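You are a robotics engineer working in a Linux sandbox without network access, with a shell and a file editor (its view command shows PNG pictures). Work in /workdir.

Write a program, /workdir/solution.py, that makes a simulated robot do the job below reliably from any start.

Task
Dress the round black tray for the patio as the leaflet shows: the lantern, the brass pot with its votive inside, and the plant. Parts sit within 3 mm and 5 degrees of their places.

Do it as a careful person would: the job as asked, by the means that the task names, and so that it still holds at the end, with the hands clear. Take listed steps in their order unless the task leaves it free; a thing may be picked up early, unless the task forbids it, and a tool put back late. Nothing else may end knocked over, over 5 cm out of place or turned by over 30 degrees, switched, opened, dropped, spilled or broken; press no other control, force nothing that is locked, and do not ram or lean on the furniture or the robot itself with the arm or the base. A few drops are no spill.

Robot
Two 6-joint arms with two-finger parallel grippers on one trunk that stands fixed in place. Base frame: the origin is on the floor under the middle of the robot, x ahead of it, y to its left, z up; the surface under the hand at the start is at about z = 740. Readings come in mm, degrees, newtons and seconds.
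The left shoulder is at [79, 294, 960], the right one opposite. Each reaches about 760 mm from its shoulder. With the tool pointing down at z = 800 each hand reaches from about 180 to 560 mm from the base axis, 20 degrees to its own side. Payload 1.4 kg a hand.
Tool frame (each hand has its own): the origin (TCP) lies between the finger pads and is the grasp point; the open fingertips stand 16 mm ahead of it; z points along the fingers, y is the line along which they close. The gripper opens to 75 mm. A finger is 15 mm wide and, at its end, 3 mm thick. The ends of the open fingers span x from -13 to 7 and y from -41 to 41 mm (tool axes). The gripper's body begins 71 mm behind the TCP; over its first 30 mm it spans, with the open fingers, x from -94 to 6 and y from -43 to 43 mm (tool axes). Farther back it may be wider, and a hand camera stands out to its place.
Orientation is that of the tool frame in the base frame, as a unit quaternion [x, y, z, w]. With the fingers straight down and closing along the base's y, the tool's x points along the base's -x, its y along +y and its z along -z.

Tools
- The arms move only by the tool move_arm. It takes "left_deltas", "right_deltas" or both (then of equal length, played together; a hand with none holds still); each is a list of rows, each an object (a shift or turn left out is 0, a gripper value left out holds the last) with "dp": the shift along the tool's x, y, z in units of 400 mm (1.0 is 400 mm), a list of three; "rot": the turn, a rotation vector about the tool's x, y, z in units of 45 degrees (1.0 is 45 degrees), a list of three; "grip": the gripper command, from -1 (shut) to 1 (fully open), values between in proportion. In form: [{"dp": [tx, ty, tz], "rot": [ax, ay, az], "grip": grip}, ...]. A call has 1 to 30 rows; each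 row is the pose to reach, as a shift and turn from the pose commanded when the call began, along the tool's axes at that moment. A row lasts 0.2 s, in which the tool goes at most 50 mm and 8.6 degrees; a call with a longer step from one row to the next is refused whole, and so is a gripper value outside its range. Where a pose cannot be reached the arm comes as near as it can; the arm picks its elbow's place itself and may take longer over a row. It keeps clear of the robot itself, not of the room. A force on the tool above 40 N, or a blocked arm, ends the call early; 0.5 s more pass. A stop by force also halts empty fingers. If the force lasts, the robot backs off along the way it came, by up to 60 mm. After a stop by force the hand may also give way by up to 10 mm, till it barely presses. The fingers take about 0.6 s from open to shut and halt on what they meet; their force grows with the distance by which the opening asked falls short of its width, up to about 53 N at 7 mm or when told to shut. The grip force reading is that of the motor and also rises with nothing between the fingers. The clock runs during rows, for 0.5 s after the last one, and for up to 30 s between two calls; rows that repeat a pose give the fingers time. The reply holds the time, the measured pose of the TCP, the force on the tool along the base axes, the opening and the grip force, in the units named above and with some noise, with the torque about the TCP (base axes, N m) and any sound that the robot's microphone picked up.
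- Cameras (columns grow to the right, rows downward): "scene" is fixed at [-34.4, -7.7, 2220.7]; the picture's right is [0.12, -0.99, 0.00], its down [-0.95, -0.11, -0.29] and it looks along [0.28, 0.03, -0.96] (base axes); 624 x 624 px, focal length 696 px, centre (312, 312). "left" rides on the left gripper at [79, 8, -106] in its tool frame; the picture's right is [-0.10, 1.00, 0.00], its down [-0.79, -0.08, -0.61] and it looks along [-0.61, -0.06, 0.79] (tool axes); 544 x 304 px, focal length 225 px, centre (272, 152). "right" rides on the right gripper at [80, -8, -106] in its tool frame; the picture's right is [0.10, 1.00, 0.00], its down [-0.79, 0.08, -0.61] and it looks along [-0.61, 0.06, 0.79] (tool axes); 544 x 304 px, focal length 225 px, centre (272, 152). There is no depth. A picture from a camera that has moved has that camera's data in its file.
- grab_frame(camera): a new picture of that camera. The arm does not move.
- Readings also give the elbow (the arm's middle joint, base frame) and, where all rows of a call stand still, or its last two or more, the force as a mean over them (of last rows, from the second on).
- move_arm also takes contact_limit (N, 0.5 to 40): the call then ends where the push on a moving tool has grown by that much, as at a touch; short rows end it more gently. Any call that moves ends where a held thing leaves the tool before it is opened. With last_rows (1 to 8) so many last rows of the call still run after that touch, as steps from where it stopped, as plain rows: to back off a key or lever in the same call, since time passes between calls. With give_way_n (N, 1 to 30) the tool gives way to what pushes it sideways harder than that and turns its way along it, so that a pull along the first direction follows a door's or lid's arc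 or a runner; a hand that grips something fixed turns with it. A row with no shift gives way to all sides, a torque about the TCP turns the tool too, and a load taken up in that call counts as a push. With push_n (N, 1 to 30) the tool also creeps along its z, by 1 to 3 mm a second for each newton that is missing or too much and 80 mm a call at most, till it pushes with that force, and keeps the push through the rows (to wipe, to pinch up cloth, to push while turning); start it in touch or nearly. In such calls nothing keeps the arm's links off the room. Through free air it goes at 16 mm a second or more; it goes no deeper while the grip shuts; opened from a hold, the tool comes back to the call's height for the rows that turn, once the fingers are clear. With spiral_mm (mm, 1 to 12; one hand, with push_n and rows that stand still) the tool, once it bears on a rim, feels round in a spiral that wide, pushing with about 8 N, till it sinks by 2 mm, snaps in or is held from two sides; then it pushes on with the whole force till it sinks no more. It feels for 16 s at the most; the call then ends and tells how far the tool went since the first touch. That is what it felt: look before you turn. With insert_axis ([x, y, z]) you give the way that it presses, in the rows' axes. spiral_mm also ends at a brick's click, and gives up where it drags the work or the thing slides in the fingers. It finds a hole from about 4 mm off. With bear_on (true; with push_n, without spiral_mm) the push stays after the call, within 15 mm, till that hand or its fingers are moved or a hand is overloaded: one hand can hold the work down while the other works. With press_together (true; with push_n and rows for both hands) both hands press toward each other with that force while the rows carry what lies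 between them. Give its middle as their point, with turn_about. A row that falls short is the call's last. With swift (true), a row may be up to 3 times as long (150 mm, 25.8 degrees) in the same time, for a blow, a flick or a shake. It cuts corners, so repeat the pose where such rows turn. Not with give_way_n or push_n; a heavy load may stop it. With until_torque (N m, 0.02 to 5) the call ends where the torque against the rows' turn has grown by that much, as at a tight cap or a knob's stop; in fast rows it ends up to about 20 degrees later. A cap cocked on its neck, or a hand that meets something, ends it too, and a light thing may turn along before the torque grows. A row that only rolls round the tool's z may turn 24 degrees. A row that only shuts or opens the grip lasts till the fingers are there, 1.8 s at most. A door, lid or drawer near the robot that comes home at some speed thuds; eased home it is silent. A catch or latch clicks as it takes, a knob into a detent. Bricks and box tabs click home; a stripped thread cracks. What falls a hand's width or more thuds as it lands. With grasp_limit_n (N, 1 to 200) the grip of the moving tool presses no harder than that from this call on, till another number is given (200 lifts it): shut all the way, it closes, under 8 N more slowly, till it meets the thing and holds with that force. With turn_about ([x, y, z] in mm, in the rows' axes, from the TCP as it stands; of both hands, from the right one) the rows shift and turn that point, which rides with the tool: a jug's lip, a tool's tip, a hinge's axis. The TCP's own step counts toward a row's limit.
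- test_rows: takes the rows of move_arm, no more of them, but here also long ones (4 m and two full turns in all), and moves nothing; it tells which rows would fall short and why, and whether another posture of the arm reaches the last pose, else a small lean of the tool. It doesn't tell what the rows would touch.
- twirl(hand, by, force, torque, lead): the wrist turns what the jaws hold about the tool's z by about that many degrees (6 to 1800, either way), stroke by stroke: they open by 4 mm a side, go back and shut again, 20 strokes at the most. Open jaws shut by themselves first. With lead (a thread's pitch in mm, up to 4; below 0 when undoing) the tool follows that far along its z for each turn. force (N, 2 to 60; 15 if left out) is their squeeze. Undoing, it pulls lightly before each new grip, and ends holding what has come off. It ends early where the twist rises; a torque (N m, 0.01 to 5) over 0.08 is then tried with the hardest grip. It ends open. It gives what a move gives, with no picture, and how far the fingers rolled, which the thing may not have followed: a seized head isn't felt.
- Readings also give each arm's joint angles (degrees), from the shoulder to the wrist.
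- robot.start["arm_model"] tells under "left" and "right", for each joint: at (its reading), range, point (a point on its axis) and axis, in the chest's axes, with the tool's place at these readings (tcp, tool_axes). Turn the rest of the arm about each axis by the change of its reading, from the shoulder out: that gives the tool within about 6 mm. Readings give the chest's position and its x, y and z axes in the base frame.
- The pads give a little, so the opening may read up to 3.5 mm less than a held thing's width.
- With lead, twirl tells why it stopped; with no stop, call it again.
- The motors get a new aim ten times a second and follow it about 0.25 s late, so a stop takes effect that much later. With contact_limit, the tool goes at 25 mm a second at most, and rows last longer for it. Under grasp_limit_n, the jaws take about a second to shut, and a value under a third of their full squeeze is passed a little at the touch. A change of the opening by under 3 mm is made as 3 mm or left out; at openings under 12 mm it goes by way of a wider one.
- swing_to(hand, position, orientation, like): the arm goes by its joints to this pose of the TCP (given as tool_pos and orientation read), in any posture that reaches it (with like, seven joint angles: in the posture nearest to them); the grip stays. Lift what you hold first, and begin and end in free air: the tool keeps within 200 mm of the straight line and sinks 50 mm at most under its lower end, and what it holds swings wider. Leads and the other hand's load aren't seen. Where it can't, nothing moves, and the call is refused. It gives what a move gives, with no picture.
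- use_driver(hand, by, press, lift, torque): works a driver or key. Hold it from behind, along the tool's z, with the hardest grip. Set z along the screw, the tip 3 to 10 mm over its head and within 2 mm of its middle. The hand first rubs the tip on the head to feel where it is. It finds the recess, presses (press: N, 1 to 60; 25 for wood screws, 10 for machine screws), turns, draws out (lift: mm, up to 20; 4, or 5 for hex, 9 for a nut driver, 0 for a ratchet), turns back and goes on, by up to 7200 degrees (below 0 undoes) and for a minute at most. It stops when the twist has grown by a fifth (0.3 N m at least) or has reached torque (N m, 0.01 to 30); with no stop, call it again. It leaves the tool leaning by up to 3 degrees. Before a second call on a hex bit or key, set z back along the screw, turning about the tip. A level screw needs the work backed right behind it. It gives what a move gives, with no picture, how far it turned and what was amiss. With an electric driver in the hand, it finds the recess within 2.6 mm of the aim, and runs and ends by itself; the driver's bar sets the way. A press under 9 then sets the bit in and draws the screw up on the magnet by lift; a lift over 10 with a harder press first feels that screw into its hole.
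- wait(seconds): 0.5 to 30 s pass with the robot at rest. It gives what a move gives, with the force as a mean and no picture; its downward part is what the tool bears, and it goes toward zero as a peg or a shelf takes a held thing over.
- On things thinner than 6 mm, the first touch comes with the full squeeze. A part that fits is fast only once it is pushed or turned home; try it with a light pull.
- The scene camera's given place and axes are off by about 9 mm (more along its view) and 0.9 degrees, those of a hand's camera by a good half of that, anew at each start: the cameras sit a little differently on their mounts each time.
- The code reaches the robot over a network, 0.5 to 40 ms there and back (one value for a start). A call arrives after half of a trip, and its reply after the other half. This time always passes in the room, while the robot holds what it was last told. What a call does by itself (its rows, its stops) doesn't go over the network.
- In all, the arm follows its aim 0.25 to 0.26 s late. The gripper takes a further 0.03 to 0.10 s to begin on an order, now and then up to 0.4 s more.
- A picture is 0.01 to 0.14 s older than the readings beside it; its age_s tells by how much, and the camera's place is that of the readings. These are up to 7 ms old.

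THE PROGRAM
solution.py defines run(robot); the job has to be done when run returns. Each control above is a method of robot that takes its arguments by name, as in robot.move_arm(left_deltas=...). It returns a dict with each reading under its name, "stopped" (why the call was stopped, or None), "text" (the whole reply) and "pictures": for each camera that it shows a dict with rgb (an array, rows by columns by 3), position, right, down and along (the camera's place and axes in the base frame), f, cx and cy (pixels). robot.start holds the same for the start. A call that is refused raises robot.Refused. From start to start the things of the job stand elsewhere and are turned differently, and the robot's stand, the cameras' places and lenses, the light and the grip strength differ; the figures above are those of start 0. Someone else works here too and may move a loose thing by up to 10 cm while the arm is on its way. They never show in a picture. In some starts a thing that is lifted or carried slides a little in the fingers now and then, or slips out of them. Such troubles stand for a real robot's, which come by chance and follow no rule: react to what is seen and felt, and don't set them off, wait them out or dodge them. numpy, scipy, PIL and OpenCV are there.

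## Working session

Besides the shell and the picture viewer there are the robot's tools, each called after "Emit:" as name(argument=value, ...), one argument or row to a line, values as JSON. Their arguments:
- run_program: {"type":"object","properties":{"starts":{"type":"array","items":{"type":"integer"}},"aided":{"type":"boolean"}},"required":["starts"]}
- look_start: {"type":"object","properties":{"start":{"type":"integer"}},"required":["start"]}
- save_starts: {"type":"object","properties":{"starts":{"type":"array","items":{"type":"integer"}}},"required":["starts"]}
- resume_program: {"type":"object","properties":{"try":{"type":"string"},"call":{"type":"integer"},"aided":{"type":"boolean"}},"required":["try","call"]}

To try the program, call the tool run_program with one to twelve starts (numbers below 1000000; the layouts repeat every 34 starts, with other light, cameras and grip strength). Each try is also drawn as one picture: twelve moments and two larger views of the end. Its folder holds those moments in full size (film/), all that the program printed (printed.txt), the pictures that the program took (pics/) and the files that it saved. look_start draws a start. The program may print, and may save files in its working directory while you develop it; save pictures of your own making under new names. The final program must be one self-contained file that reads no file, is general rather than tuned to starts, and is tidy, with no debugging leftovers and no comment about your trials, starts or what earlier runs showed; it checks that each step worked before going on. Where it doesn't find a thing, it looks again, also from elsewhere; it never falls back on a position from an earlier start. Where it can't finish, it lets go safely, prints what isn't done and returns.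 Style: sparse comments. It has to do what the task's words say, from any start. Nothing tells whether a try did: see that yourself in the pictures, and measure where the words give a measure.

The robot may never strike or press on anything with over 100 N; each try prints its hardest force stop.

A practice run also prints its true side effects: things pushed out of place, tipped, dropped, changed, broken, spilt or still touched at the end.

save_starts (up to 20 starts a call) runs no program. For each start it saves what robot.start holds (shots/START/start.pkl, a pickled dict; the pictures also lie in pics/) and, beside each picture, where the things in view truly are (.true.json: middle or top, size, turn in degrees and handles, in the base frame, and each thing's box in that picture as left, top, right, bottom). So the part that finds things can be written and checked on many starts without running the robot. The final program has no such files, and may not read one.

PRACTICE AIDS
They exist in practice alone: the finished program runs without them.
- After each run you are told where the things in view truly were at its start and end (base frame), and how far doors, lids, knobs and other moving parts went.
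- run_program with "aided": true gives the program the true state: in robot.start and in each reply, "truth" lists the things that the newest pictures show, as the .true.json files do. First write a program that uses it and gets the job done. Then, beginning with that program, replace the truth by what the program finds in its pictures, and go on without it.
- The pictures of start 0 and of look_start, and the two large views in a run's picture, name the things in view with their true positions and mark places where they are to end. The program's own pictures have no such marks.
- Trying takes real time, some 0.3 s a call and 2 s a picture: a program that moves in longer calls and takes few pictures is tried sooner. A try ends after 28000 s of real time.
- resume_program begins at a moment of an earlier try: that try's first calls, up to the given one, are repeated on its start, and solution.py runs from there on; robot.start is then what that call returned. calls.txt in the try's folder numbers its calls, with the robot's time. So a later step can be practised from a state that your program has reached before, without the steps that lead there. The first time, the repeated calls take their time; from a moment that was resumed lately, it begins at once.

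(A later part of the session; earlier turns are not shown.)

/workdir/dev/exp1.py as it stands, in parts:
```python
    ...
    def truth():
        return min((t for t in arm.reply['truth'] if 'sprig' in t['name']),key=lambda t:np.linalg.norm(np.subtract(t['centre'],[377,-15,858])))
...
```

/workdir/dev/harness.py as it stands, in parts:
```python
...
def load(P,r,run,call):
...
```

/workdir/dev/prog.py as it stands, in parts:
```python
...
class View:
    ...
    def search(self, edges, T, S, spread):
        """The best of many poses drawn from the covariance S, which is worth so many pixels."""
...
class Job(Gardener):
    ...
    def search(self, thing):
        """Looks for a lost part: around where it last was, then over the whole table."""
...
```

```bash
cd /workdir && cat > t190.py <<'E'
# planter: belief and truth offsets at placement, before the sprigs and at the end
import sys,re,glob,pickle,os,numpy as np
np.set_printoptions(precision=1,suppress=True,linewidth=200,sign=' ',floatmode='fixed')
P=np.array((7.7,-84.7));rows=[]
for f in sorted(glob.glob('runs/0*/log.txt')):
    run=f.split('/')[1]
    if not sys.argv[1]<=run[:3]<=sys.argv[2] or not os.path.exists(f'runs/{run}/truth.pkl'): continue
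    txt=open(f).read();m=re.search(r'\[(\d+)\] placed planter',txt)
    if not m or 'review' not in txt: continue
    c=int(m[1]);log=pickle.load(open(f'runs/{run}/truth.pkl','rb'))
    ov=[(int(a),np.array(b.split(),float)) for a,b in re.findall(r'\[(\d+)\] over planter \[([^\]]*)\]',txt) if int(a)<=c]
    def true(c):
        o={}
        for k in range(min(c,len(log)-1),-1,-1):
            for x in log[k][2]['truth'] or []:
                for n in 'round tray','round planter':
                    if x['name']==n and n not in o: o[n]=np.array([*x['centre'][:2],x['yaw']])
            if len(o)==2: return np.r_[o['round planter'][:2]-o['round tray'][:2]-P,(o['round planter'][2]+45)%90-45]
    s=re.search(r'\[(\d+)\] choose sprig',txt)
    rv=re.findall(r"review \[.*?'planter', ([\d.]+)",txt)
    hand=re.findall(r'choose planter (\w+)',txt[:m.start()])[-1]
    r=np.r_[ov[-2][1][:2],ov[-1][1][:2],true(c),true(int(s[1])),true(10**6)];rows.append(r)
    if '-v' in sys.argv: print(run,hand[0],len(ov),'held',r[:2],'belief',r[2:4],'true',r[4:7],'pre',r[7:10],'end',r[10:],'rev',rv[-1:])
R=np.array(rows);np.set_printoptions(precision=2)
for n,v in dict(held=R[:,:2],belief=R[:,2:4],release=R[:,2:4]-R[:,:2],true=R[:,4:7],err=R[:,4:6]-R[:,2:4],pre=R[:,7:10]-R[:,4:7],sprigs=R[:,10:]-R[:,7:10],end=R[:,10:]).items(): print(n,len(v),v.mean(0),v.std(0))
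E
python t190.py 034 053 -v
```

```text
034_start304 r 4 held [ 0.8  0.5] belief [ 0.1  0.3] true [ 1.3 -1.3  0.0] pre [ 1.3 -0.3  0.0] end [ 1.3  0.7  1.0] rev ['0.4']
034_start311 r 4 held [ 0.5  0.2] belief [ 0.2 -0.1] true [ 0.3 -0.3  0.0] pre [ 0.3 -0.3  0.0] end [ 0.3 -0.3  0.0] rev ['0.6']
034_start312 r 6 held [-0.5 -0.3] belief [-0.2 -0.2] true [ 1.3 -0.3  0.0] pre [ 1.3 -0.3  0.0] end [ 1.3 -0.3  1.0] rev ['0.5']
034_start314 r 14 held [-0.4 -0.8] belief [-0.8 -0.9] true [-0.7 -1.3  0.0] pre [-0.7 -1.3  0.0] end [-0.7 -1.3  0.0] rev ['1.3']
034_start316 r 11 held [-0.9 -0.1] belief [-0.6 -0.1] true [ 0.3 -0.3  0.0] pre [ 1.3 -0.3  0.0] end [ 1.3 -0.3  0.0] rev ['0.1']
034_start320 r 4 held [ 0.6  0.7] belief [ 0.4  0.7] true [ 1.3  0.7  0.0] pre [ 1.3  0.7  0.0] end [ 1.3  0.7  1.0] rev ['1.4']
034_start325 r 20 held [-0.9 -0.1] belief [-0.7 -0.3] true [-0.7 -0.3  0.0] pre [-0.7 -0.3  0.0] end [-0.7 -0.3  0.0] rev ['0.4']
034_start333 r 10 held [-0.6  0.5] belief [-0.7  0.1] true [-0.7 -0.3  0.0] pre [-0.7 -0.3  0.0] end [-0.7 -0.3 -1.0] rev ['0.9']
034_start339 r 6 held [ 0.3  0.8] belief [-0.5  0.8] true [ 0.3 -0.3  0.0] pre [ 0.3 -0.3  0.0] end [ 0.3 -0.3  0.0] rev ['0.4']
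035_start344 r 4 held [ 0.4  0.1] belief [-0.2  0.1] true [-0.7 -0.3  0.0] pre [-0.7 -0.3  0.0] end [-0.7 -0.3  0.0] rev ['0.5']
035_start349 r 4 held [ 0.0  0.3] belief [-1.2  0.2] true [-0.7 -0.3  0.0] pre [-0.7 -0.3  0.0] end [-0.7 -0.3  0.0] rev ['1.0']
035_start350 r 4 held [-0.1  0.6] belief [-0.5  0.9] true [-0.7  0.7  0.0] pre [ 0.3 -0.3  0.0] end [ 0.3 -0.3  0.0] rev ['1.4']
035_start351 r 6 held [-1.0  0.3] belief [-0.9  0.1] true [-0.7  0.7  0.0] pre [-0.7  0.7  0.0] end [-0.7  0.7  0.0] rev ['0.5']
035_start354 r 9 held [ 0.2  0.9] belief [ 0.1  0.6] true [ 1.3  0.7  0.0] pre [ 1.3  0.7  0.0] end [ 1.3  0.7  0.0] rev ['1.3']
035_start356 r 4 held [-0.6  0.0] belief [-0.6 -0.1] true [ 0.3 -0.3  0.0] pre [ 0.3 -0.3  0.0] end [ 0.3 -0.3  0.0] rev ['0.3']
035_start363 r 6 held [-0.5  0.4] belief [-0.7 -0.2] true [-0.7 -0.3  0.0] pre [-0.7 -0.3  0.0] end [-0.7 -0.3  0.0] rev ['0.5']
035_start367 r 6 held [ 0.3 -0.2] belief [-0.4 -0.3] true [-0.7 -1.3  0.0] pre [-0.7 -1.3  0.0] end [-0.7 -1.3  0.0] rev ['1.2']
035_start371 r 8 held [-0.3 -0.7] belief [-0.7 -0.5] true [ 0.3 -0.3  1.0] pre [ 0.3 -0.3  1.0] end [ 0.3 -0.3  1.0] rev ['1.2']
035_start372 r 4 held [ 0.2 -0.1] belief [-0.1 -0.5] true [ 0.3 -1.3  0.0] pre [ 1.3 -1.3  0.0] end [ 1.3 -1.3  0.0] rev ['1.2']
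036_start374 r 6 held [-0.1  0.6] belief [-0.6  0.5] true [ 0.3  0.7  0.0] pre [ 0.3  0.7  0.0] end [ 0.3  0.7  0.0] rev ['0.4']
036_start378 r 9 held [ 0.4 -0.0] belief [-0.0 -0.1] true [-0.7 -0.3 -1.0] pre [-0.7 -0.3 -1.0] end [-0.7 -0.3 -1.0] rev ['0.3']
036_start383 l 10 held [-0.0  0.5] belief [-0.2  0.3] true [ 0.3  0.7  0.0] pre [ 0.3  0.7  0.0] end [ 0.3  0.7  0.0] rev ['0.2']
036_start384 r 4 held [ 0.2  0.1] belief [ 0.2 -0.0] true [ 2.3 -0.3  1.0] pre [ 2.3 -0.3  1.0] end [ 2.3 -0.3  1.0] rev ['1.4']
036_start388 r 10 held [-0.8  0.2] belief [-0.8  0.0] true [ 0.3  0.7  1.0] pre [ 1.3 -0.3  0.0] end [ 1.3 -0.3  1.0] rev ['0.7']
036_start390 r 4 held [-0.2  0.5] belief [-0.3  0.2] true [ 0.3  0.7  0.0] pre [ 0.3  0.7  0.0] end [ 0.3  0.7  0.0] rev ['0.6']
036_start392 r 7 held [ 0.5  0.5] belief [-0.2  0.3] true [ 1.3  0.7  0.0] pre [ 1.3 -0.3  0.0] end [ 1.3 -0.3  0.0] rev ['0.8']
036_start397 r 6 held [-1.1  0.2] belief [-0.9 -0.1] true [-0.7 -0.3  0.0] pre [ 0.3 -0.3  0.0] end [ 0.3 -0.3  0.0] rev ['0.4']
036_start400 r 6 held [ 0.2 -0.3] belief [-0.7 -0.0] true [ 0.3 -0.3  0.0] pre [ 0.3 -0.3  0.0] end [ 0.3 -0.3  0.0] rev ['1.5']
036_start403 l 10 held [-0.5  0.3] belief [-1.0  0.1] true [ 0.3 -1.3  0.0] pre [-0.7 -0.3  0.0] end [-0.7 -0.3  0.0] rev ['1.2']
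040_start415 r 5 held [ 0.6 -0.1] belief [ 0.4 -0.8] true [ 0.3 -1.3  0.0] pre [ 0.3 -1.3  0.0] end [-4.7  1.7 -6.0] rev ['5.4']
040_start420 r 9 held [ 0.0  0.5] belief [ 0.4  0.1] true [ 0.3  0.7  0.0] pre [ 0.3  0.7  0.0] end [ 0.3  0.7  0.0] rev ['0.8']
040_start421 r 4 held [-0.6  0.2] belief [-0.6  0.0] true [ 0.3  0.7  1.0] pre [ 0.3 -0.3  1.0] end [ 0.3  0.7  1.0] rev ['0.2']
040_start423 l 10 held [ 0.8  0.3] belief [ 0.5  0.4] true [ 0.3 -0.3  0.0] pre [ 0.3 -0.3  0.0] end [ 0.3 -0.3  0.0] rev ['0.7']
040_start425 r 7 held [ 0.1  0.8] belief [-0.8  0.5] true [-0.7  0.7  0.0] pre [-0.7  0.7  0.0] end [-0.7  0.7  0.0] rev ['1.1']
040_start428 r 4 held [-0.3 -0.1] belief [-1.1 -0.2] true [-0.7 -0.3  0.0] pre [-0.7 -0.3  0.0] end [-0.7 -0.3  0.0] rev ['1.2']
040_start430 r 4 held [-0.1  0.2] belief [-0.5 -0.2] true [-0.7 -0.3  0.0] pre [-0.7 -0.3  0.0] end [-0.7 -0.3  0.0] rev ['1.0']
040_start432 r 8 held [-0.9 -0.5] belief [-1.0 -0.8] true [-0.7 -1.3  0.0] pre [-0.7 -1.3  0.0] end [-0.7 -0.3  0.0] rev ['1.2']
040_start433 r 4 held [-0.0  0.2] belief [-0.3 -0.1] true [ 2.3  0.7  1.0] pre [ 2.3  0.7  1.0] end [ 1.3 -1.3  2.0] rev ['1.2']
043_start408 r 6 held [-0.2 -0.1] belief [-0.9 -0.5] true [-0.7 -0.3  0.0] pre [-0.7 -0.3  0.0] end [-0.7 -0.3  0.0] rev ['0.8']
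043_start409 r 8 held [-0.4  0.2] belief [-0.1  0.2] true [-0.7 -0.3  0.0] pre [-0.7 -0.3  0.0] end [-0.7 -0.3  0.0] rev ['0.6']
043_start410 r 4 held [-0.4 -0.1] belief [-0.2 -0.4] true [ 0.3 -0.3  0.0] pre [ 0.3 -0.3  0.0] end [ 0.3 -0.3  0.0] rev ['0.8']
043_start411 l 12 held [-0.7  0.2] belief [-1.0 -0.3] true [ 0.3 -0.3  0.0] pre [ 0.3 -0.3  0.0] end [ 0.3 -0.3  0.0] rev ['0.8']
043_start413 r 4 held [-0.1  0.5] belief [-0.1  0.6] true [ 1.3  0.7  1.0] pre [ 1.3  0.7  1.0] end [ 1.3  0.7  1.0] rev ['0.6']
043_start414 r 12 held [-0.7 -0.3] belief [-0.3 -0.3] true [ 0.3 -0.3  0.0] pre [ 0.3  0.7  0.0] end [ 0.3 -0.3  0.0] rev ['0.2']
043_start416 r 6 held [ 0.7  0.8] belief [ 0.1  0.8] true [ 0.3  0.7  0.0] pre [ 0.3  0.7  0.0] end [ 0.3  0.7  0.0] rev ['0.6']
043_start419 r 8 held [-0.5 -0.6] belief [-0.5 -1.0] true [-0.7 -1.3  0.0] pre [-0.7 -1.3  0.0] end [-0.7 -1.3  0.0] rev ['1.3']
043_start427 r 6 held [-0.6  0.2] belief [-0.9 -0.2] true [-1.7 -0.3  0.0] pre [-1.7 -0.3  0.0] end [-1.7 -0.3  0.0] rev ['0.7']
043_start431 l 11 held [ 0.5 -0.0] belief [ 0.3  0.0] true [ 0.3  0.7  0.0] pre [ 1.3  0.7  0.0] end [ 1.3  0.7  0.0] rev ['0.6']
048_start422 r 10 held [-1.2  0.1] belief [-1.0  0.2] true [ 0.3 -0.3  0.0] pre [ 0.3 -0.3  0.0] end [ 0.3 -0.3  0.0] rev ['0.5']
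048_start454 r 4 held [ 0.3 -0.5] belief [ 0.7 -0.9] true [ 0.3 -0.3  0.0] pre [ 0.3 -0.3  0.0] end [ 0.3 -0.3  0.0] rev ['1.4']
048_start456 r 4 held [-0.3  0.8] belief [-0.1  0.8] true [ 1.3  0.7  1.0] pre [ 1.3  0.7  1.0] end [ 1.3  0.7  1.0] rev ['1.6']
048_start457 l 11 held [ 0.0  0.1] belief [ 0.0  0.0] true [-0.7 -0.3  0.0] pre [-0.7 -0.3  0.0] end [-0.7 -0.3  0.0] rev ['0.8']
049_start329 r 6 held [-0.1  0.5] belief [-0.1  0.3] true [ 0.3  0.7  0.0] pre [ 1.3  0.7  0.0] end [ 1.3  0.7  0.0] rev ['0.8']
049_start388 r 8 held [ 0.8  0.4] belief [ 0.8  0.2] true [ 2.3  0.7  1.0] pre [ 0.3 -0.3  0.0] end [ 1.3  0.7  0.0] rev ['0.4']
049_start422 r 4 held [ 0.6 -0.3] belief [ 0.6 -0.3] true [ 1.3 -0.3  0.0] pre [ 2.3 -1.3  0.0] end [ 2.3 -1.3  0.0] rev ['2.1']
049_start442 l 14 held [ 0.0 -0.1] belief [-0.6  0.3] true [ 0.3 -0.3  0.0] pre [ 0.3 -0.3  0.0] end [ 0.3 -0.3  0.0] rev ['0.3']
049_start445 r 4 held [-0.5 -0.3] belief [-0.8 -0.7] true [ 0.3 -1.3  0.0] pre [ 0.3 -1.3  0.0] end [ 0.3 -1.3  0.0] rev ['1.2']
049_start448 r 4 held [ 0.4  0.9] belief [ 0.6  0.9] true [ 1.3  0.7  0.0] pre [ 1.3  1.7  0.0] end [ 1.3  1.7  0.0] rev ['2.1']
049_start452 r 4 held [ 0.2 -0.5] belief [ 0.1 -0.7] true [ 0.3 -0.3  0.0] pre [ 1.3 -1.3  0.0] end [ 1.3 -1.3  0.0] rev ['2.3']
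049_start453 r 12 held [-0.6  0.0] belief [-0.9 -0.1] true [-1.7 -0.3  0.0] pre [-1.7 -0.3  0.0] end [-1.7 -0.3  0.0] rev ['1.1']
049_start456 r 4 held [-0.1  0.2] belief [ 0.1  0.1] true [ 1.3  0.7  0.0] pre [ 1.3  0.7  0.0] end [ 1.3  0.7  0.0] rev ['1.0']
050_start612 r 4 held [ 0.8 -0.3] belief [ 0.6 -0.5] true [ 1.3 -0.3  0.0] pre [ 1.3 -0.3  0.0] end [ 1.3 -0.3  0.0] rev ['1.0']
050_start613 r 10 held [-0.0 -0.0] belief [ 0.1 -0.3] true [ 0.3 -0.3  0.0] pre [ 0.3 -0.3  0.0] end [ 0.3 -0.3  0.0] rev ['0.6']
050_start614 r 4 held [-0.9  0.3] belief [-0.5 -0.0] true [-0.7 -0.3  0.0] pre [-0.7 -0.3  0.0] end [-0.7 -0.3  0.0] rev ['0.6']
050_start615 r 4 held [ 0.2 -0.5] belief [-0.3 -1.1] true [ 0.3 -1.3  0.0] pre [-0.7 -1.3  0.0] end [-0.7 -1.3  0.0] rev ['1.3']
050_start616 r 6 held [ 0.5  0.9] belief [-0.4  0.5] true [-0.7 -0.3  0.0] pre [-0.7 -0.3  0.0] end [-0.7 -0.3  0.0] rev ['0.1']
050_start617 l 9 held [ 0.1 -0.8] belief [-0.1 -1.2] true [ 0.3 -1.3  0.0] pre [ 0.3 -1.3  0.0] end [ 0.3 -1.3  0.0] rev ['1.6']
050_start618 r 4 held [ 0.6  0.7] belief [ 0.9  0.5] true [ 2.3 -0.3  0.0] pre [ 2.3 -0.3  0.0] end [ 1.3 -0.3  0.0] rev ['1.5']
050_start619 r 4 held [ 0.2  0.1] belief [ 0.0 -0.1] true [ 0.3  0.7  0.0] pre [ 0.3  0.7  0.0] end [ 0.3  0.7  1.0] rev ['0.5']
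050_start620 r 6 held [-0.1 -0.6] belief [-0.7 -0.7] true [-0.7 -1.3  0.0] pre [-0.7 -1.3  0.0] end [-0.7 -1.3  0.0] rev ['1.4']
050_start621 l 20 held [-0.0  0.3] belief [-0.0 -0.1] true [ 0.3 -0.3  0.0] pre [ 0.3 -0.3  0.0] end [ 0.3 -0.3  0.0] rev ['0.4']
053_start632 r 4 held [ 0.2 -0.2] belief [ 0.2 -0.8] true [ 0.3 -1.3  0.0] pre [ 0.3 -1.3  0.0] end [ 0.3 -1.3  0.0] rev ['0.8']
053_start633 r 4 held [ 0.1 -0.1] belief [-0.6 -0.0] true [ 0.3 -0.3  0.0] pre [ 0.3 -1.3  0.0] end [ 0.3 -1.3  0.0] rev ['1.1']
053_start634 l 8 held [-0.2 -0.0] belief [ 0.2 -0.1] true [ 0.3 -0.3  0.0] pre [ 0.3 -0.3  0.0] end [ 0.3 -0.3  0.0] rev ['0.1']
053_start635 l 13 held [ 0.3  0.1] belief [-0.1  0.0] true [ 0.3 -0.3  0.0] pre [ 0.3 -0.3  0.0] end [ 0.3 -0.3  0.0] rev ['0.7']
053_start636 r 6 held [-0.4  0.5] belief [-0.4  0.5] true [ 0.3  0.7  0.0] pre [ 0.3 -0.3  0.0] end [ 0.3 -0.3  0.0] rev ['0.4']
053_start637 r 8 held [-0.9  0.2] belief [-1.1 -0.0] true [ 1.3  0.7  1.0] pre [ 1.3  0.7  1.0] end [ 1.3  0.7  1.0] rev ['0.8']
053_start638 r 8 held [ 0.5  1.1] belief [-0.2  1.1] true [ 0.3  0.7  0.0] pre [ 0.3  0.7  0.0] end [ 1.3  0.7 -1.0] rev ['0.5']
053_start639 r 6 held [ 0.1 -0.4] belief [-0.4 -0.4] true [-0.7 -1.3  0.0] pre [-0.7 -1.3  0.0] end [-0.7 -1.3  0.0] rev ['0.9']
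053_start640 r 8 held [ 0.4  0.6] belief [-0.4  0.5] true [-0.7  0.7  0.0] pre [-0.7  0.7  0.0] end [-0.7  0.7  0.0] rev ['0.2']
053_start641 r 4 held [-0.5 -0.8] belief [-1.0 -0.7] true [-0.7 -1.3  0.0] pre [-0.7 -2.3  0.0] end [-0.7 -2.3  0.0] rev ['1.8']
held 81 [-0.08  0.12] [ 0.50  0.44]
belief 81 [-0.29 -0.04] [ 0.50  0.49]
release 81 [-0.21 -0.16] [ 0.37  0.21]
true 81 [ 0.19 -0.16  0.10] [ 0.86  0.70  0.34]
err 81 [ 0.48 -0.13] [ 0.70  0.49]
pre 81 [ 0.06 -0.07 -0.02] [ 0.43  0.41  0.16]
sprigs 81 [-0.06  0.05 -0.02] [ 0.60  0.47  0.74]
end 81 [ 0.19 -0.19  0.05] [ 1.03  0.75  0.82]
```

```bash
cd /workdir && cat src/c_arm.py | sed -n 1,330p; ls runs/053_start637; cat dev/H.py | head -80
```

```text
# ---------------------------------------------------------------- arms

MOUNTS = {'left': (-28.441, -31.367, 91.766), 'right': (-30.581, -27.72, 81.083)}
ZERO, WOBBLE, LASH, FLEX, FOOT, LENS = (slice(6 * k, 6 * k + 6) for k in range(6))
WOBBLE_SIZE = np.array([.06, .06, .07, .12, .12, .1]) * RAD
STIFFNESS = np.array([80., 80, 80, 10, 10, 10])
FINGER_CUTS = ((16, -4.5, 6, 2.5), (9, -10, 7.5, 3), (1, -17, 8, 3.8), (-8, -23, 9, 5), (-17, -29, 9.5, 6.3),
               (-28, -36, 10.5, 10), (-40, -48, 11.5, 14), (-52, -68, 12.5, 18), (-62, -94, 14, 18))
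FINGER_DOTS = np.array([(x, y, z) for z, back, front, thick in FINGER_CUTS
                        for x in np.linspace(back, front, int((front - back) / 22) + 2) for y in (0, thick)])
BODY_BALLS = np.array([(x, y, -76, 15) for x in (-76, -44, -8) for y in (-30, 0, 30)]
                      + [(-44, 0, z, 33) for z in (-100, -130, -160, -185)] + [(-80, 0, -100, 16)]
                      + [(x, 0, -118, 10) for x in (5, 25, 45, 62)] + [(85, 0, -115, 26)], float)
HAND_RADII = np.r_[BODY_BALLS[:, 3], np.zeros(2 * len(FINGER_DOTS))]


def hand_dots(opening):
    finger = FINGER_DOTS + [0, opening / 2, 0]
    return np.vstack([BODY_BALLS[:, :3], finger, finger * [1, -1, 1]])


class Friction:
    """Learns how far each joint's command has to lead the joint, and where a stop has left the robot's command."""

    def __init__(self):
        self.x = np.r_[np.zeros(6), .39, .48, .34, 1.05, 1, .87, 0, -.03, -.04, 0, -.45, 0, 0, .135, .15, .35, .13, 0, 0]
        self.P = np.diag(np.r_[[.12] * 6, .08, [.15] * 5, 0, .02, .02, .2, .3, 0, 0, .025, .025, .2, .2, 0, 0, [0] * 6] ** 2)

    @staticmethod
    def terms(way, torque, per_kg):
        diagonal = [np.eye(6) * v[..., None] for v in (1 + 0 * way, way, torque, way * abs(torque))]
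        return np.concatenate(diagonal + [-(per_kg / STIFFNESS / RAD)[..., None]], -1)

    def expect_load(self, kg):
        k = len(self.x) - 1
        self.x[k] = kg
        self.P[k] = self.P[:, k] = 0
        self.P[k, k] = (kg / 4) ** 2

    def expect_offset(self, twists):
        self.P[-6:, -6:] += 1.5 ** 2 * (twists @ twists.T + 4 * np.eye(6))

    def learn(self, terms, twists, ran, lead, travel):
        """Learns from the joints that ran. Returns how far the robot's command is from the one assumed."""
        to_joints = np.linalg.solve(twists.T @ twists + .1 * np.eye(6), twists.T)
        H, surprise = np.c_[terms, -to_joints][ran], (lead - terms @ self.x)[ran]
        self.P[:6, :6] += np.diag(np.full(6, .02 ** 2 + .07 ** 2 * min(travel, 1)))
        gain = self.P @ H.T @ np.linalg.inv(H @ self.P @ H.T + np.diag(.17 ** 2 + surprise ** 2 / 6))
        step = gain @ surprise
        self.x += step[:-6]
        self.P -= gain @ H @ self.P
        return to_joints @ step[-6:]


class Arm:
    """One arm: where it truly is, and moves that make up for its friction."""

    def __init__(self, job, name):
        self.job, self.name, self.side = job, name, 1 if name == 'left' else -1
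        self.shoulder = np.array([60., 300. * self.side, 960.])
        self.error = np.zeros(36)
        self.error[LASH] = np.array([-.19, -.1, -.035, -.08, -.14, -.09]) * RAD
        self.error[FLEX] = np.array([0, .05, .02, .6, .8, 0]) * RAD
        self.error[FOOT] = sigmas((9, 0, -3), (0, -1, 0))
        self.index = job.belief.add(self, np.r_[
            np.array([.8, .8, .8, 2.5, 1.5, 1.5]) * RAD, WOBBLE_SIZE, np.full(6, .05 * RAD),
            np.array([0, .06, .08, .3, .4, 0]) * RAD, sigmas((7, 2, 3), (.4, .6, 0)), sigmas((4.5, 3, 6), .45)])
        start = job.robot.start
        self.q = self.command = self.reading(start)
        self.width, self.opening = start[name + '_width'], OPEN
        self.mount = pose(turn(np.array(MOUNTS[name]) * RAD), [79.5, 7.8 * self.side, -106.3])
        self.lash, self.camera_offsets = np.zeros(6), []
        self.pictured(start['pictures'][name])
        self.friction = Friction()
        self.held = self.hold = None
        self.hand_looks = 0

    def nudge(self, step):
        self.error += step

    def reading(self, reply):
        a, s = reply[self.name + '_joint angles'], -self.side
        q = np.array([s * a[0], a[1], a[3], a[4], s * (90 - a[5]), s * a[6]]) * RAD
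        T, points, axes = chain(self.shoulder, q)
        J = np.cross(axes, T[:3, 3] - points).T
        return q + J.T @ np.linalg.solve(J @ J.T + 30 ** 2 * 20 * np.eye(3), reply[self.name + '_tool_pos'] - T[:3, 3])

    def pictured(self, picture):
        """Refines the reading by the camera's pose in a picture, whose place is given with a steady offset."""
        T, points, axes = chain(self.shoulder, self.q)
        camera = T @ self.mount
        off = gap(pose(np.transpose([picture[k] for k in ('right', 'down', 'along')]), picture['position']), camera)
        self.camera_offsets.append(off * [1, 1, 1, 0, 0, 0])
        J = np.c_[np.cross(axes, camera[:3, 3] - points), axes].T
        noise = np.diag(sigmas(.13, .03) / (.05 * RAD)) ** 2
        self.moved(self.q + J.T @ np.linalg.solve(J @ J.T + noise, off - np.median(self.camera_offsets, 0)))

    def torques(self, q):
        T, points, axes = chain(self.shoulder, q)
        spot = self.held.T @ [0, 0, self.held.shape.height / 2, 1] if self.held else np.array([0, 0, 0, 1.])
        per_kg = load_lever(points, axes, (T @ spot)[..., :3])
        return own_weight(points, axes) + (self.held.shape.kg if self.held else 0) * per_kg, per_kg

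    def twists(self):
        """How a degree of each joint's command shifts and turns the commanded pose, in mm."""
        _, points, axes = chain(self.shoulder, self.command)
        return np.c_[np.cross(axes, self.shoulder + [400, 0, -100] - points), 250 * axes].T * RAD

    def slack(self, q, lash):
        e = self.error
        return e[ZERO] + e[WOBBLE] + e[LASH] * lash + e[FLEX] * self.torques(q)[0]

    def footing(self):
        return nudged(shift(*self.shoulder), self.error[FOOT]) @ shift(*-self.shoulder)

    def links(self, q, lash=0.):
        T, points, axes = chain(self.shoulder, q + self.slack(q, lash))
        foot = self.footing()
        return foot @ T, carry(foot, points), axes @ foot[:3, :3].T

    def balls(self, q, opening):
        """Centres and radii of balls that cover the links and the hand, and the tool's pose."""
        T, points, axes = self.links(q)
        links = [points[..., k, :] * (1 - f) + points[..., k + 1, :] * f
                 for k, steps in ((1, (.45, .7)), (2, (0, .2, .4, .6, .8)), (3, (0,))) for f in steps]
        links.append(points[..., 4, :] + 55 * axes[..., 4, :])
        radii = np.r_[np.full(len(links) - 1, 46.), 38, HAND_RADII]
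        return np.concatenate([np.stack(links, -2), carry(T, hand_dots(opening))], -2), radii, T

    def tool(self):
        return self.links(self.q, self.lash)[0]

    def lens(self):
        return nudged(self.mount, self.error[LENS])

    def camera(self):
        return self.tool() @ self.lens()

    def solve(self, T, lash=0.):
        """The readings at which the tool truly has these poses."""
        bent = joints_for(self.shoulder, inverse(self.footing()) @ T)
        return bent - self.slack(bent - self.slack(bent, lash), lash)

    def jacobian(self, spot, with_lens=False):
        """How a spot that rides on the tool, or on the camera, depends on all estimates."""
        T, points, axes = self.links(self.q, self.lash)
        joints = np.c_[np.cross(axes, spot - points), axes].T
        lens = lever(spot - (T @ self.lens())[:3, 3]) @ both(T) * with_lens
        J = np.zeros((6, len(self.job.belief.P)))
        J[:, self.index] = np.hstack([joints, joints, joints * self.lash, joints * self.torques(self.q)[0],
                                      lever(spot - points[0]), lens])
        return J

    def moved(self, q, via=()):
        """Follows the play in the joints to a new reading, and lets the local calibration fade."""
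        for step in np.diff([self.q, *via, q], axis=0):
            self.lash = np.clip(self.lash + step / (.2 * RAD), -1, 1)
        keep = np.exp(-norm(q - self.q) / (35 * RAD))
        P, index = self.job.belief.P, self.index[WOBBLE]
        P[index] *= keep
        P[:, index] *= keep
        self.job.belief.loosen(index, WOBBLE_SIZE * np.sqrt(1 - keep ** 2))
        self.error[WOBBLE] *= keep
        self.q = q

    def send(self, commands, opening=None, **limits):
        """Plays joint commands, one to a row. False if the robot cut them short."""
        if opening is not None:
            self.opening = opening
        commands = np.clip(commands, LOW - 2.2 * RAD, HIGH + 2.2 * RAD)
        for first in range(0, len(commands), 30):
            part = commands[first:first + 30]
            steps = inverse(chain(self.shoulder, self.command)[0]) @ chain(self.shoulder, part)[0]
            turns = Rotation.from_matrix(steps[:, :3, :3]).as_rotvec() / (45 * RAD)
            rows = [{'dp': (T[:3, 3] / 400).tolist(), 'rot': w.tolist(), 'grip': 2 * self.opening / OPEN - 1}
                    for T, w in zip(steps, turns)]
            try:
                self.reply = self.job.robot.move_arm(**{self.name + '_deltas': rows}, **limits)
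            except self.job.robot.Refused as refusal:
                raise Trouble(f'a move of the {self.name} arm was refused') from refusal
            self.command, self.width = part[-1], self.reply[self.name + '_width']
            idle = self.job.other(self)
            idle.moved(idle.reading(self.reply))  # it may creep
            short = any('out of reach' in key for key in self.reply)
            if short or self.reply['stopped']:
                dbg('CUT', self.name, self.reply['stopped'], [k for k in self.reply if 'reach' in k])
                for arm in self.job.arms if self.reply['stopped'] else [self]:
                    arm.command = arm.reading(self.reply)
                    arm.friction.expect_offset(arm.twists())
                return False
        return True

    def play(self, path, opening=None, touching=False, hold=1):
        """Follows joint readings, one to a row, with the commands leading by the friction."""
        path = np.vstack([self.q, path])
        steps = np.diff(path, axis=0)
        way = np.sign(steps) * (abs(steps).sum(0) > .08 * RAD)
        way = np.vstack([way[:1], way])
        for k in range(1, len(way)):
            way[k] = np.where(abs(steps[k - 1]) > .003 * RAD, way[k], way[k - 1])
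        commands = path + Friction.terms(way, *self.torques(path)) @ self.friction.x * RAD
        rows = [self.command]
        for u in commands:
            size = gap(*chain(self.shoulder, np.array([u, rows[-1]]))[0])
            n = int(max(norm(size[:3]) / 46, norm(size[3:]) / (8 * RAD))) + 1
            rows.extend(np.linspace(rows[-1], u, n + 1)[1:])
        done = self.send(rows[1:] + rows[-1:] * hold, opening)
        q = self.reading(self.reply)
        run = np.where(np.logical_and.accumulate((way[1:] == way[-1])[::-1])[::-1], steps, 0).sum(0)
        ran = way[-1] * (run + q - path[-1]) > .15 * RAD
        self.moved(q, [q - run - q + path[-1]] if done and len(steps) > 1 and (abs(run - steps.sum(0)) > .1 * RAD).any() else ())
        if not done:
            if not self.reply['stopped']:
                self.command = q + (commands - path)[norm(path - q, axis=1).argmin()]  # a move that falls short keeps its lead
            raise Trouble(f'the {self.name} arm was stopped')
        if not touching:
            terms, lead = Friction.terms(way[-1], *self.torques(q)), (self.command - q) / RAD
            self.command = self.command + self.friction.learn(terms, self.twists(), ran, lead, norm(path[-1] - path[0])) * RAD
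        dbg('play', self.name[0], len(rows), 'q', q / RAD, 'err', (q - path[-1]) / RAD, 'way', way[-1].astype(int), level=2)

    def travel(self, legs, speed=40., opening=None, touching=False):
        """Runs along legs of closely spaced joint readings, easing in and out of each."""
        path = []
        for leg in legs:
            T = chain(self.shoulder, leg)[0]
            length = np.maximum(norm(np.diff(T[:, :3, 3], axis=0), axis=1), norm(np.diff(leg, axis=0), axis=1) * 330)
            way = np.r_[0, np.cumsum(length + 1e-9)]
            pace = np.minimum(np.arange(int(way[-1] / speed) + 3) + 1, 3.)
            f = np.cumsum(np.minimum(pace, pace[::-1]))
            path.append(np.column_stack([np.interp(f / f[-1] * way[-1], way, joint) for joint in leg.T]))
        self.play(np.vstack(path), opening, touching)

    def glide(self, goal, speed=2.5, touching=False):
        """A slow straight move that ends as exactly at a tool pose as the joints allow."""
        start, end = self.tool(), self.solve(goal, self.lash)
        end = self.solve(goal, np.clip(self.lash + (end - self.q) / (.2 * RAD), -1, 1))
        step = gap(goal, start)
        f = np.linspace(0, 1, int(np.clip(max(norm(step[:3]), 200 * norm(step[3:])) / speed, 3, 26)) + 1)[:, None]
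        path = self.solve(nudged(start, f * step))
        if not np.isfinite(path).all() or not within(end, -2 * RAD):
            raise Trouble(f'the {self.name} arm cannot reach that far')
        self.play((path + (1 - f) * (self.q - path[0]) + f * (end - path[-1]))[1:], touching=touching)

    def grips(self):
        return self.hold.least < self.width < self.hold.width + 9

    def grip(self, opening, newtons=200):
        """Sets the fingers, with the joints relaxed to the middle of their friction."""
        rest = self.q + Friction.terms(np.zeros(6), *self.torques(self.q)) @ self.friction.x * RAD
        done = self.send(np.linspace(self.command, rest, 3)[[1, 2, 2, 2, 2, 2]], opening, grasp_limit_n=newtons)
        for _ in range(8 * (opening == 0)):
            before = self.width
            done = done and self.send(np.array([rest] * 3))
            if before - self.width < .4:
                break
        self.moved(self.reading(self.reply))
        if not done:
            raise Trouble(f'the {self.name} hand was stopped')
calls.txt
film
film.png
log.pkl
log.txt
pics
printed.txt
snaps.pkl
solution.py
truth.pkl
v003.jpg
v005.jpg
v007.jpg
v009.jpg
v011.jpg
v013.jpg
v015.jpg
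v017.jpg
v020.jpg
v022.jpg
v025.jpg
v027.jpg
v029.jpg
v031.jpg
v033.jpg
v035.jpg
v038.jpg
v040.jpg
v042.jpg
v044.jpg
v046.jpg
v048.jpg
v050.jpg
v052.jpg
v054.jpg
v056.jpg
v058.jpg
v061.jpg
v063.jpg
v065.jpg
v067.jpg
v069.jpg
v071.jpg
v074.jpg
v076.jpg
v079.jpg
v081.jpg
v084.jpg
v086.jpg
v088.jpg
v090.jpg
v092.jpg
v094.jpg
v097.jpg
v099.jpg
v102.jpg
v104.jpg
v106.jpg
v108.jpg
v111.jpg
v114.jpg
v117.jpg
v120.jpg
v124.jpg
v126.jpg
v128.jpg
v131.jpg
v133.jpg
v136.jpg
v138.jpg
v140.jpg
v142.jpg
v145.jpg
v147.jpg
v150.jpg
v152.jpg
v154.jpg
v156.jpg
v160.jpg
v162.jpg
v165.jpg
v167.jpg
v169.jpg
v171.jpg
v174.jpg
v177.jpg
v179.jpg
v181.jpg
v183.jpg
v185.jpg
v188.jpg
v190.jpg
v193.jpg
v195.jpg
v197.jpg
v199.jpg
v201.jpg
v204.jpg
v206.jpg
v208.jpg
v210.jpg
v212.jpg
v214.jpg
v217.jpg
v219.jpg
v221.jpg
v223.jpg
v226.jpg
v229.jpg
v231.jpg
v232.jpg
v234.jpg
v235.jpg
v237.jpg
v238.jpg
v243.jpg
v245.jpg
v249.jpg
v251.jpg
v253.jpg
v255.jpg
v258.jpg
v260.jpg
v263.jpg
v265.jpg
v267.jpg
v270.jpg
v272.jpg
v274.jpg
v276.jpg
v279.jpg
v281.jpg
v284.jpg
v286.jpg
v288.jpg
v290.jpg
v293.jpg
v295.jpg
v298.jpg
v300.jpg
v302.jpg
v304.jpg
v306.jpg
v309.jpg
v311.jpg
v316.jpg
v318.jpg
v320.jpg
v322.jpg
v324.jpg
v326.jpg
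v328.jpg
v330.jpg
v332.jpg
v334.jpg
v336.jpg
v338.jpg
v340.jpg
v342.jpg
v346.jpg
v348.jpg
v351.jpg
v355.jpg
v357.jpg
v359.jpg
v361.jpg
v363.jpg
v365.jpg
v367.jpg
v371.jpg
v373.jpg
v376.jpg
v379.jpg
v382.jpg
v384.jpg
v386.jpg
v388.jpg
v390.jpg
v392.jpg
v394.jpg
v396.jpg
v401.jpg
v403.jpg
v405.jpg
v407.jpg
v410.jpg
v414.jpg
v417.jpg
v419.jpg
v421.jpg
v423.jpg
v425.jpg
v427.jpg
v431.jpg
v433.jpg
v436.jpg
v440.jpg
v442.jpg
v444.jpg
v446.jpg
v449.jpg
v451.jpg
v453.jpg
v457.jpg
v459.jpg
v462.jpg
v465.jpg
v467.jpg
v469.jpg
v471.jpg
v473.jpg
v475.jpg
v477.jpg
v479.jpg
v481.jpg
v483.jpg
v488.jpg
v490.jpg
v492.jpg
v494.jpg
v497.jpg
v502.jpg
v505.jpg
v507.jpg
v509.jpg
v511.jpg
v515.jpg
v517.jpg
v519.jpg
v521.jpg
v523.jpg
v527.jpg
v529.jpg
v532.jpg
v536.jpg
v538.jpg
v540.jpg
v542.jpg
v545.jpg
v547.jpg
v549.jpg
v553.jpg
v555.jpg
v558.jpg
v561.jpg
v564.jpg
v566.jpg
v568.jpg
v570.jpg
v572.jpg
v574.jpg
v576.jpg
v578.jpg
v580.jpg
v585.jpg
v587.jpg
v589.jpg
v591.jpg
v594.jpg
v598.jpg
v600.jpg
v602.jpg
v604.jpg
v606.jpg
v608.jpg
v612.jpg
v614.jpg
v617.jpg
v621.jpg
v623.jpg
v625.jpg
v627.jpg
v629.jpg
v631.jpg
v633.jpg
v637.jpg
v639.jpg
v642.jpg
v645.jpg
v647.jpg
v649.jpg
v651.jpg
v653.jpg
v655.jpg
v657.jpg
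v659.jpg
v664.jpg
v666.jpg
v668.jpg
v670.jpg
v673.jpg
v677.jpg
v679.jpg
v684.jpg
v687.jpgcat: dev/H.py: No such file or directory
```

```bash
cd /workdir && find . -name "H.py" -not -path "./runs/*" | head; cat H.py | head -90; sed -n 1,200p src/e_scene.py
```

```text
# ---------------------------------------------------------------- the scene

SLIDES = (.8, (1, 1, 3), 2), (.8, (2, 2, 13), 3), (.5, (7, 7, 9), 10)
SHOVES = (.62, (5, 5, .3), (.3, .3, 4)), (.62, (12, 12, 1), (1, 1, 10))
SPRIG_RESTS = (23, [0]), (63, [0]), (45, [-20, 20, 40]), (107, [90]), (130, [0, 30, 60])
SPRIG_PROBES = np.array(
    [(r, z, 0) for r, z in ((0, 72), (0, 86), (0, 101), (0, 116), (0, 130), (12, 85), (-12, 85), (13, 102), (-13, 102), (11, 119), (-11, 119))]
    + [(0, z, 1) for z in (4, 12, 20, 28, 36, 44, 52)]
    + [(r, z, 2) for r, z in ((28, 85), (-28, 85), (28, 115), (-28, 115), (0, 145), (14, 141), (-14, 141))]
    + [(r, z, 3) for r, z in ((0, -6), (9, 15), (-9, 15), (9, 35), (-9, 35), (12, 54), (-12, 54))], float)
SLAB = Shape([(-152, 0), (152, 0), (152, 68), (-152, 68)], depth=1040), shift(z=829)
PROP = Shape([(0, 0), (193, 0), (134, 265)], depth=250)
BOARD = np.array([(20, -210, 40), (20, 210, 40), (134, 210, 265), (134, -210, 265)], float)
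TRUNK = Shape([(-130, 0), (50, 0), (50, 550), (-130, 550)], depth=280), shift(z=890)


class Scene:
    """All that is known about the arms and the things, and the ways to learn more by looking."""

    def __init__(self, robot):
        self.robot, self.belief = robot, Belief()
        self.left, self.right = self.arms = [Arm(self, name) for name in ('left', 'right')]
        self.parts = {name: Thing(self.belief, name) for name in SHAPES if name not in ('hand', 'sprig')}
        self.sprigs = [Thing(self.belief, 'sprig') for _ in HOLES]
        self.tray, self.planter, self.leaflet, self.block = (self.parts[name] for name in ('tray', 'planter', 'leaflet', 'block'))
        self.wood, self.setbacks = {}, 0
        self.random = np.random.default_rng(0)

    def known(self):
        return [thing for thing in [*self.parts.values(), *self.sprigs] if thing.T is not None]

    def bodies(self, ignore=()):
        """Shapes and poses of the things and of the robot's stand."""
        things = [thing for thing in self.known() if thing not in ignore]
        return [(thing.shape, thing.pose()) for thing in things] + [(PROP, self.leaflet.T)] * (self.leaflet in things) + [SLAB]

    def other(self, arm):
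        return self.right if arm is self.left else self.left

    def look(self, arm, *first):
        """Takes a picture and refines all estimates by it."""
        picture = self.robot.grab_frame(camera=arm.name)['pictures'][arm.name]
        arm.pictured(picture)
        view = View(picture['rgb'], arm)
        dbg_view(self, view, 'before', first)
        if arm.hand_looks < 4 and arm.width > OPEN - 1 and not arm.held:
            self.see_hand(view)
        view.mask_hand()
        view.mask_arm(self.other(arm))
        eye = arm.camera()[:3, 3]
        rest = sorted(self.known(), key=lambda thing: norm(thing.spot() - eye) / thing.shape.radius ** .5)
        for thing in [*first, *(thing for thing in rest if thing not in first)]:
            self.track(view, thing, thing in first or thing.missed > 0)
        view.camera, view.q, view.lash = arm.camera(), arm.q, arm.lash
        dbg_view(self, view, 'after', first)
        return view

    def absorb(self, fit, relative, blur):
        H = np.linalg.solve(np.eye(6) + fit.H * blur ** 2, fit.H)

        def measure():
            T, J = relative()
            return gap(fit.T, T) + fit.rest, J

        self.belief.fuse(measure, H)

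    def rest(self, thing, host, spot, play):
        """Takes into account that a thing stands flat on a spot of its host, within some play."""
        def measure():
            left = np.r_[spot() - thing.spot(), np.cross(thing.pose()[:3, 2], [0, 0, 1])]
            return left, thing.jacobian() - lever(thing.spot() - host.spot()) @ host.jacobian() * [[1], [1], [1], [0], [0], [0]]

        self.belief.fuse(measure, np.diag(sigmas((play, play, .6), (.3, .3, 1e3)) ** -2))

    def see_hand(self, view):
        arm = view.arm

        def relative():
            lens, J = arm.lens(), np.zeros((6, len(self.belief.P)))
            J[:, arm.index[LENS]] = -both(lens).T @ lever(-lens[:3, 3])
            return inverse(lens), J

        T, J = relative()
        fit = view.fit(SHAPES['hand'], T, J @ self.belief.P @ J.T)
        dbg('hand', arm.name, fit and (fit.count, round(fit.match, 2)))
        if fit and fit.match > .6:
            self.absorb(fit, relative, sigmas(.25, .25))
            arm.hand_looks += 1

    def relative(self, arm, thing):
        """A thing's pose as an arm's camera sees it, and how that depends on the estimates."""
        camera = arm.camera()
        return inverse(camera) @ thing.pose(), both(camera).T @ (thing.jacobian() - arm.jacobian(thing.spot(), True))

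    def in_front(self, arm, thing):
        back = inverse(arm.camera())
        return [(shape, back @ T) for shape, T in self.bodies([thing])]

    def hidden(self, points, eye, ignore, *margins):
        return any(shape.hides(carry(inverse(T), points), (inverse(T) @ np.r_[eye, 1])[:3], *margins).any() for shape, T in self.bodies(ignore))

    def covered(self, thing):
        """Whether a part as wide as it stands or hangs close over it, and shades its edges."""
        offsets = [other.spot() - thing.spot() for other in self.parts.values()
                   if other is not thing and other.T is not None and -8 < other.shape.radius - thing.shape.radius < 40]
        return not thing.holder and any(norm(off[:2]) < 20 and -2 < off[Z] < thing.shape.height + 12 for off in offsets)

    def track(self, view, thing, follow=False):
        """Refines the estimates by one thing's outline. follow: also if it has moved a little."""
        arm = view.arm
        T, J = self.relative(arm, thing)
        if norm(T[:3, 3]) > 700 or not len(view.visible(thing.shape, T)):
            return None
        S, others = J @ self.belief.P @ J.T, self.in_front(arm, thing)
        faded, lattice = thing.shape.fades if thing.shaded else None, thing.name == 'sleeve'
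        if lattice and thing.holder is self.other(arm):
            faded, follow = PALE, False  # from the side, any of its rows may pass for its foot
        fit, moved = view.fit(thing.shape, T, S, others, faded), None
        if lattice and thing.holder is arm and fit and fit.count < 130:
            return None  # a glimpse of it fits in too many ways
        axes = both(arm.camera())
        for content, *slip in (SLIDES if thing.holder else SHOVES) if follow and fit and fit.count >= 24 else ():
            if fit.match < content / (1 + (thing is self.tray)):
                again = view.fit(thing.shape, T, S + axes.T @ thing.spread(*slip) @ axes, others, faded)
                sure = .85 if fit.count < 60 and self.covered(thing) else .6
                if again and again.match > max(sure, fit.match + (1 - content) / 2 + 3 / fit.count) and again.count > .7 * fit.count:
                    dbg('moved', thing.name, fit.match, again.match, gap(again.T, fit.T) / sigmas(1, 1))
                    fit, moved = again, slip
        for slide in (-8, 8, -16, 16) if follow and thing.shape.tip and fit and fit.count >= 20 and fit.match < .8 else ():
            slip = 4 * abs(thing.pose()[:3, 2]), 0
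            again = view.fit(thing.shape, T @ shift(z=slide), S + axes.T @ thing.spread(*slip) @ axes, others)
            if again and again.match > max(.87, fit.match + .12 + 2 / fit.count) and again.count > .9 * fit.count:
                dbg('moved along', slide, fit.count, fit.match, again.count, again.match, gap(again.T, fit.T) / sigmas(1, 1))
                fit, moved = again, (4 * slip[0] + 1, 1)
        if moved:
            thing.loosen(*moved)
        view.fits[thing] = fit
        if fit and fit.match > .45:
            self.absorb(fit, lambda: self.relative(arm, thing), sigmas((.2, .2, .4), .35))
            thing.missed = 0
        elif fit and fit.count >= 30 and fit.likeness < .25 and not self.covered(thing):
            thing.missed += 1
        if thing.name == 'votive' and not thing.holder and fit and fit.match > .4 and self.wrong_end(view, thing):
            dbg('FLIP', thing.name)
            thing.put(thing.T @ shift(z=thing.shape.height) @ spin(X, np.pi), sigmas(3, 2))
        return fit

    def wrong_end(self, view, votive):
        """Whether its other end faces the camera than was thought: the top shows wax, the bottom pink glass."""
        camera = view.arm.camera()
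        sight = camera[:3, 3] - votive.middle()
        facing = unit(sight) @ votive.T[:3, 2]
        dots = carry(votive.T, circle(7, 37 * (facing > 0), np.arange(12) * np.pi / 6))
        seen = carry(inverse(camera), dots)
        if abs(facing) < .58 or norm(sight) > 400 or not view.shows(seen).all() or self.hidden(dots, camera[:3, 3], [votive], 4., 1.5):
            return False
        return abs(sample(self.colours(view)['pink'], pixels(seen), cv2.INTER_NEAREST).mean() - (facing < 0)) > .8

    def revisit(self, views, thing):
        """Tracks a newly found thing in earlier pictures."""
        for view in views:
            arm = view.arm
            now = arm.q, arm.lash
            arm.moved(view.q)
            arm.lash = view.lash
            self.track(view, thing)
            view.camera = arm.camera()
            arm.moved(now[0])
            arm.lash = now[1]

    def colours(self, view):
        if not hasattr(view, 'masks'):
            view.masks = view.colours(self.wood.get(view.arm, 235 * WOOD))
        return view.masks

    def learn_wood(self, views):
        """The table's colour in an arm's camera, taken from around the tray."""
        found = []
        for view in views:
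            ring = carry(inverse(view.camera), self.tray.spot() + circle(185, 0, np.arange(0, 6.28, .02)))
            found.extend(sample(view.rgb, pixels(ring))[view.shows(ring)])
            vars(view).pop('masks', None)
        found = np.array(found, float)
        self.wood[views[0].arm] = np.median(found[found[:, 0] > 1.4 * found[:, 2]], axis=0)

    def candidates(self, views, shape, xs, ys, z, yaws, blur, lying):
        """The likeliest poses of a shape on a grid of places, best first."""
        x, y = grid(xs, ys)
        spots = np.c_[x, y, z + 0 * x]
        posture, marks, eye = np.eye(4), shape.paint, np.array([200., 0, 400] if yaws is None else [0, 0, 500.])
        if lying:
            posture, marks = shape.on_side, [(.6 * shape.radius, shape.radius, marks[0][2])]
            eye = np.array([-2 * shape.height, 0, shape.height / 2])
        painted, seen = np.zeros((2, len(marks) or 1, len(x)))
        for view, (k, (r, height, colour)) in itertools.product(views, enumerate(marks)):
            ring = circle(r, height, np.arange(8) * np.pi / 4)
            points = carry(inverse(view.camera), spots[:, None] + ring)
            seen[k] += view.shows(points).mean(1)cat: H.py: No such file or directory
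```

```bash
cd /workdir && ls dev; grep -rln "class Past" --include=*.py . | grep -v runs | head; sed -n 1,70p $(grep -rl "class Past" --include=*.py . | grep -v runs | head -1); grep -n "prior" -il t*.py | tail; ls -t t*.py | head -30; sed -n 1,140p src/a_geom.py | grep -n "class Belief" 
```

```text
E.pkl
__pycache__
base.py
exp1.py
exp2.py
exp_explore.py
exp_land.py
exp_lean.py
exp_nudge.py
exp_plant.py
expl.py
fake.py
final.py
fit0.py
full.py
harness.py
hooks.py
kin.py
ov.py
plot.py
prog.py
resume.py
resume_cases.py
./dev/harness.py
import sys,pickle,traceback,time,os,json
import numpy as np,cv2
class Proxy:
    def __init__(s,robot,DBG):
        s.r=robot;s.start=robot.start;s.Refused=robot.Refused;s.log=[('start',{},robot.start)];s.D=DBG;s.seen=[];s.note(robot.start)
    def note(s,r):
        new=r.get('truth') or []
        s.seen=[t for t in s.seen if not any(t['name']==x['name'] and ('sprig' != t['name'][-5:] or np.linalg.norm(np.subtract(t['centre'],x['centre']))<25) for x in new)]+list(new)
        s.D.truth=s.seen
    def __getattr__(s,n):
        if n.startswith('__'): raise AttributeError(n)
        def f(**k):
            r=getattr(s.r,n)(**k);s.D.call+=1;s.log.append((n,k,dict(r,pictures={c:dict(p,png=cv2.imencode('.png',p['rgb'])[1],rgb=None) for c,p in r.get('pictures',{}).items()})))
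            if n=='grab_frame': s.note(r)
            return r
        return f
def snapshot(job,name):
    r=job.robot;job.robot=None;pickle.dump(job,open(name,'wb'));job.robot=r
def harness(robot,P,body):
    P.DBG.out=open('log.txt','w');P.DBG.snap=True;P.DBG.snaps={};P.DBG.call=P.DBG.n=0;r=Proxy(robot,P.DBG);t=time.process_time()
    try: body(r)
    except Exception:
        print(traceback.format_exc()[-600:]);P.dbg(traceback.format_exc())
    P.dbg('END cpu',time.process_time()-t,'calls',P.DBG.call)
    pickle.dump([(n,k,{'truth':x.get('truth')}) for n,k,x in r.log],open('truth.pkl','wb'))
    pickle.dump(r.log,open('log.pkl','wb'));pickle.dump(P.DBG.snaps,open('snaps.pkl','wb'))
def report(P,job,truth=None):
    truth=truth or P.DBG.truth
    for t in job.known():
        c=(t.pose()@[0,0,t.shape.height/2,1])[:3] if t.name!='leaflet' else (t.pose()@[96,0,132,1])[:3]
        m=[x for x in truth if x['name'].endswith(t.name)]
        if m:
            x=min(m,key=lambda x:np.linalg.norm(c-x['centre']));z=t.pose()[:3,2]
            yaw=np.arctan2(z[1],z[0]) if t.name=='sprig' else np.arctan2(*t.pose()[1::-1,0])
            P.dbg('REP',t.name,c,'err',c-x['centre'],'tilt',t.tilt()/P.RAD,x['tilt'],'yaw',yaw/P.RAD,x['yaw'])
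    P.dbg('unknown',[t.name for t in [*job.parts.values(),*job.sprigs] if t.T is None])
class Replay:
    """replays a logged run, as long as the calls are of the same kind"""
    class Refused(Exception): pass
    def __init__(s,d): s.log=pickle.load(open(d+'/log.pkl','rb'));s.start=s.log[0][2];s.k=0
    def __getattr__(s,n):
        if n.startswith('__'): raise AttributeError(n)
        def f(**k):
            s.k+=1;assert s.log[s.k][0]==n,(s.k,n);return s.log[s.k][2]
        return f
def load(P,r,run,call):
    job=pickle.load(open(f'/workdir/runs/{run}/job{call}.pkl','rb'));job.robot=r;P.DBG.call=call
    for t in [*job.parts.values(),*job.sprigs]: t.shape=P.SHAPES[t.name]
    fresh=object.__new__(P.Job);r0=pickle.load(open(f'/workdir/shots/0/start.pkl','rb'))
    class R: start=r0
    fresh.__init__(R)
    for k,v in vars(fresh).items():
        if not hasattr(job,k): setattr(job,k,v)
    for a,b in zip([*job.arms,*job.parts.values(),*job.sprigs],[*fresh.arms,*fresh.parts.values(),*fresh.sprigs]):
        for k,v in vars(b).items():
            if not hasattr(a,k): setattr(a,k,v)
    for n,s in fresh.seats.items(): s.host=job.parts[s.host.name];job.seats[n]=s
    return job

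def rgb_of(log,call,name):
    return cv2.imdecode(log[call][2]['pictures'][name]['png'],cv2.IMREAD_COLOR)
class Past:
    """the job as it was when a call's picture had just been taken"""
    def __init__(s,run):
        import glob
        d=sorted(glob.glob(f'/workdir/runs/{run}*'))[0];s.log=pickle.load(open(d+'/log.pkl','rb'));s.snaps=pickle.load(open(d+'/snaps.pkl','rb'));s.dir=d
    def at(s,call):
        job,arm,first=pickle.loads(s.snaps[call]);pic=dict(s.log[call][2]['pictures'][arm.name]);pic['rgb']=rgb_of(s.log,call,arm.name)
        class R:
            def grab_frame(_,camera): return {'pictures':{camera:pic}}
t190.py
t150d.py
t186.py
t185.py
t184.py
t183.py
t182.py
t181.py
t180.py
t150c.py
t178.py
t177.py
t176.py
t175.py
t174.py
t173.py
t172.py
t171.py
t170.py
t169.py
t168.py
t167.py
t166.py
t165.py
t164.py
t163.py
t162.py
t161.py
t160.py
t150b.py
```

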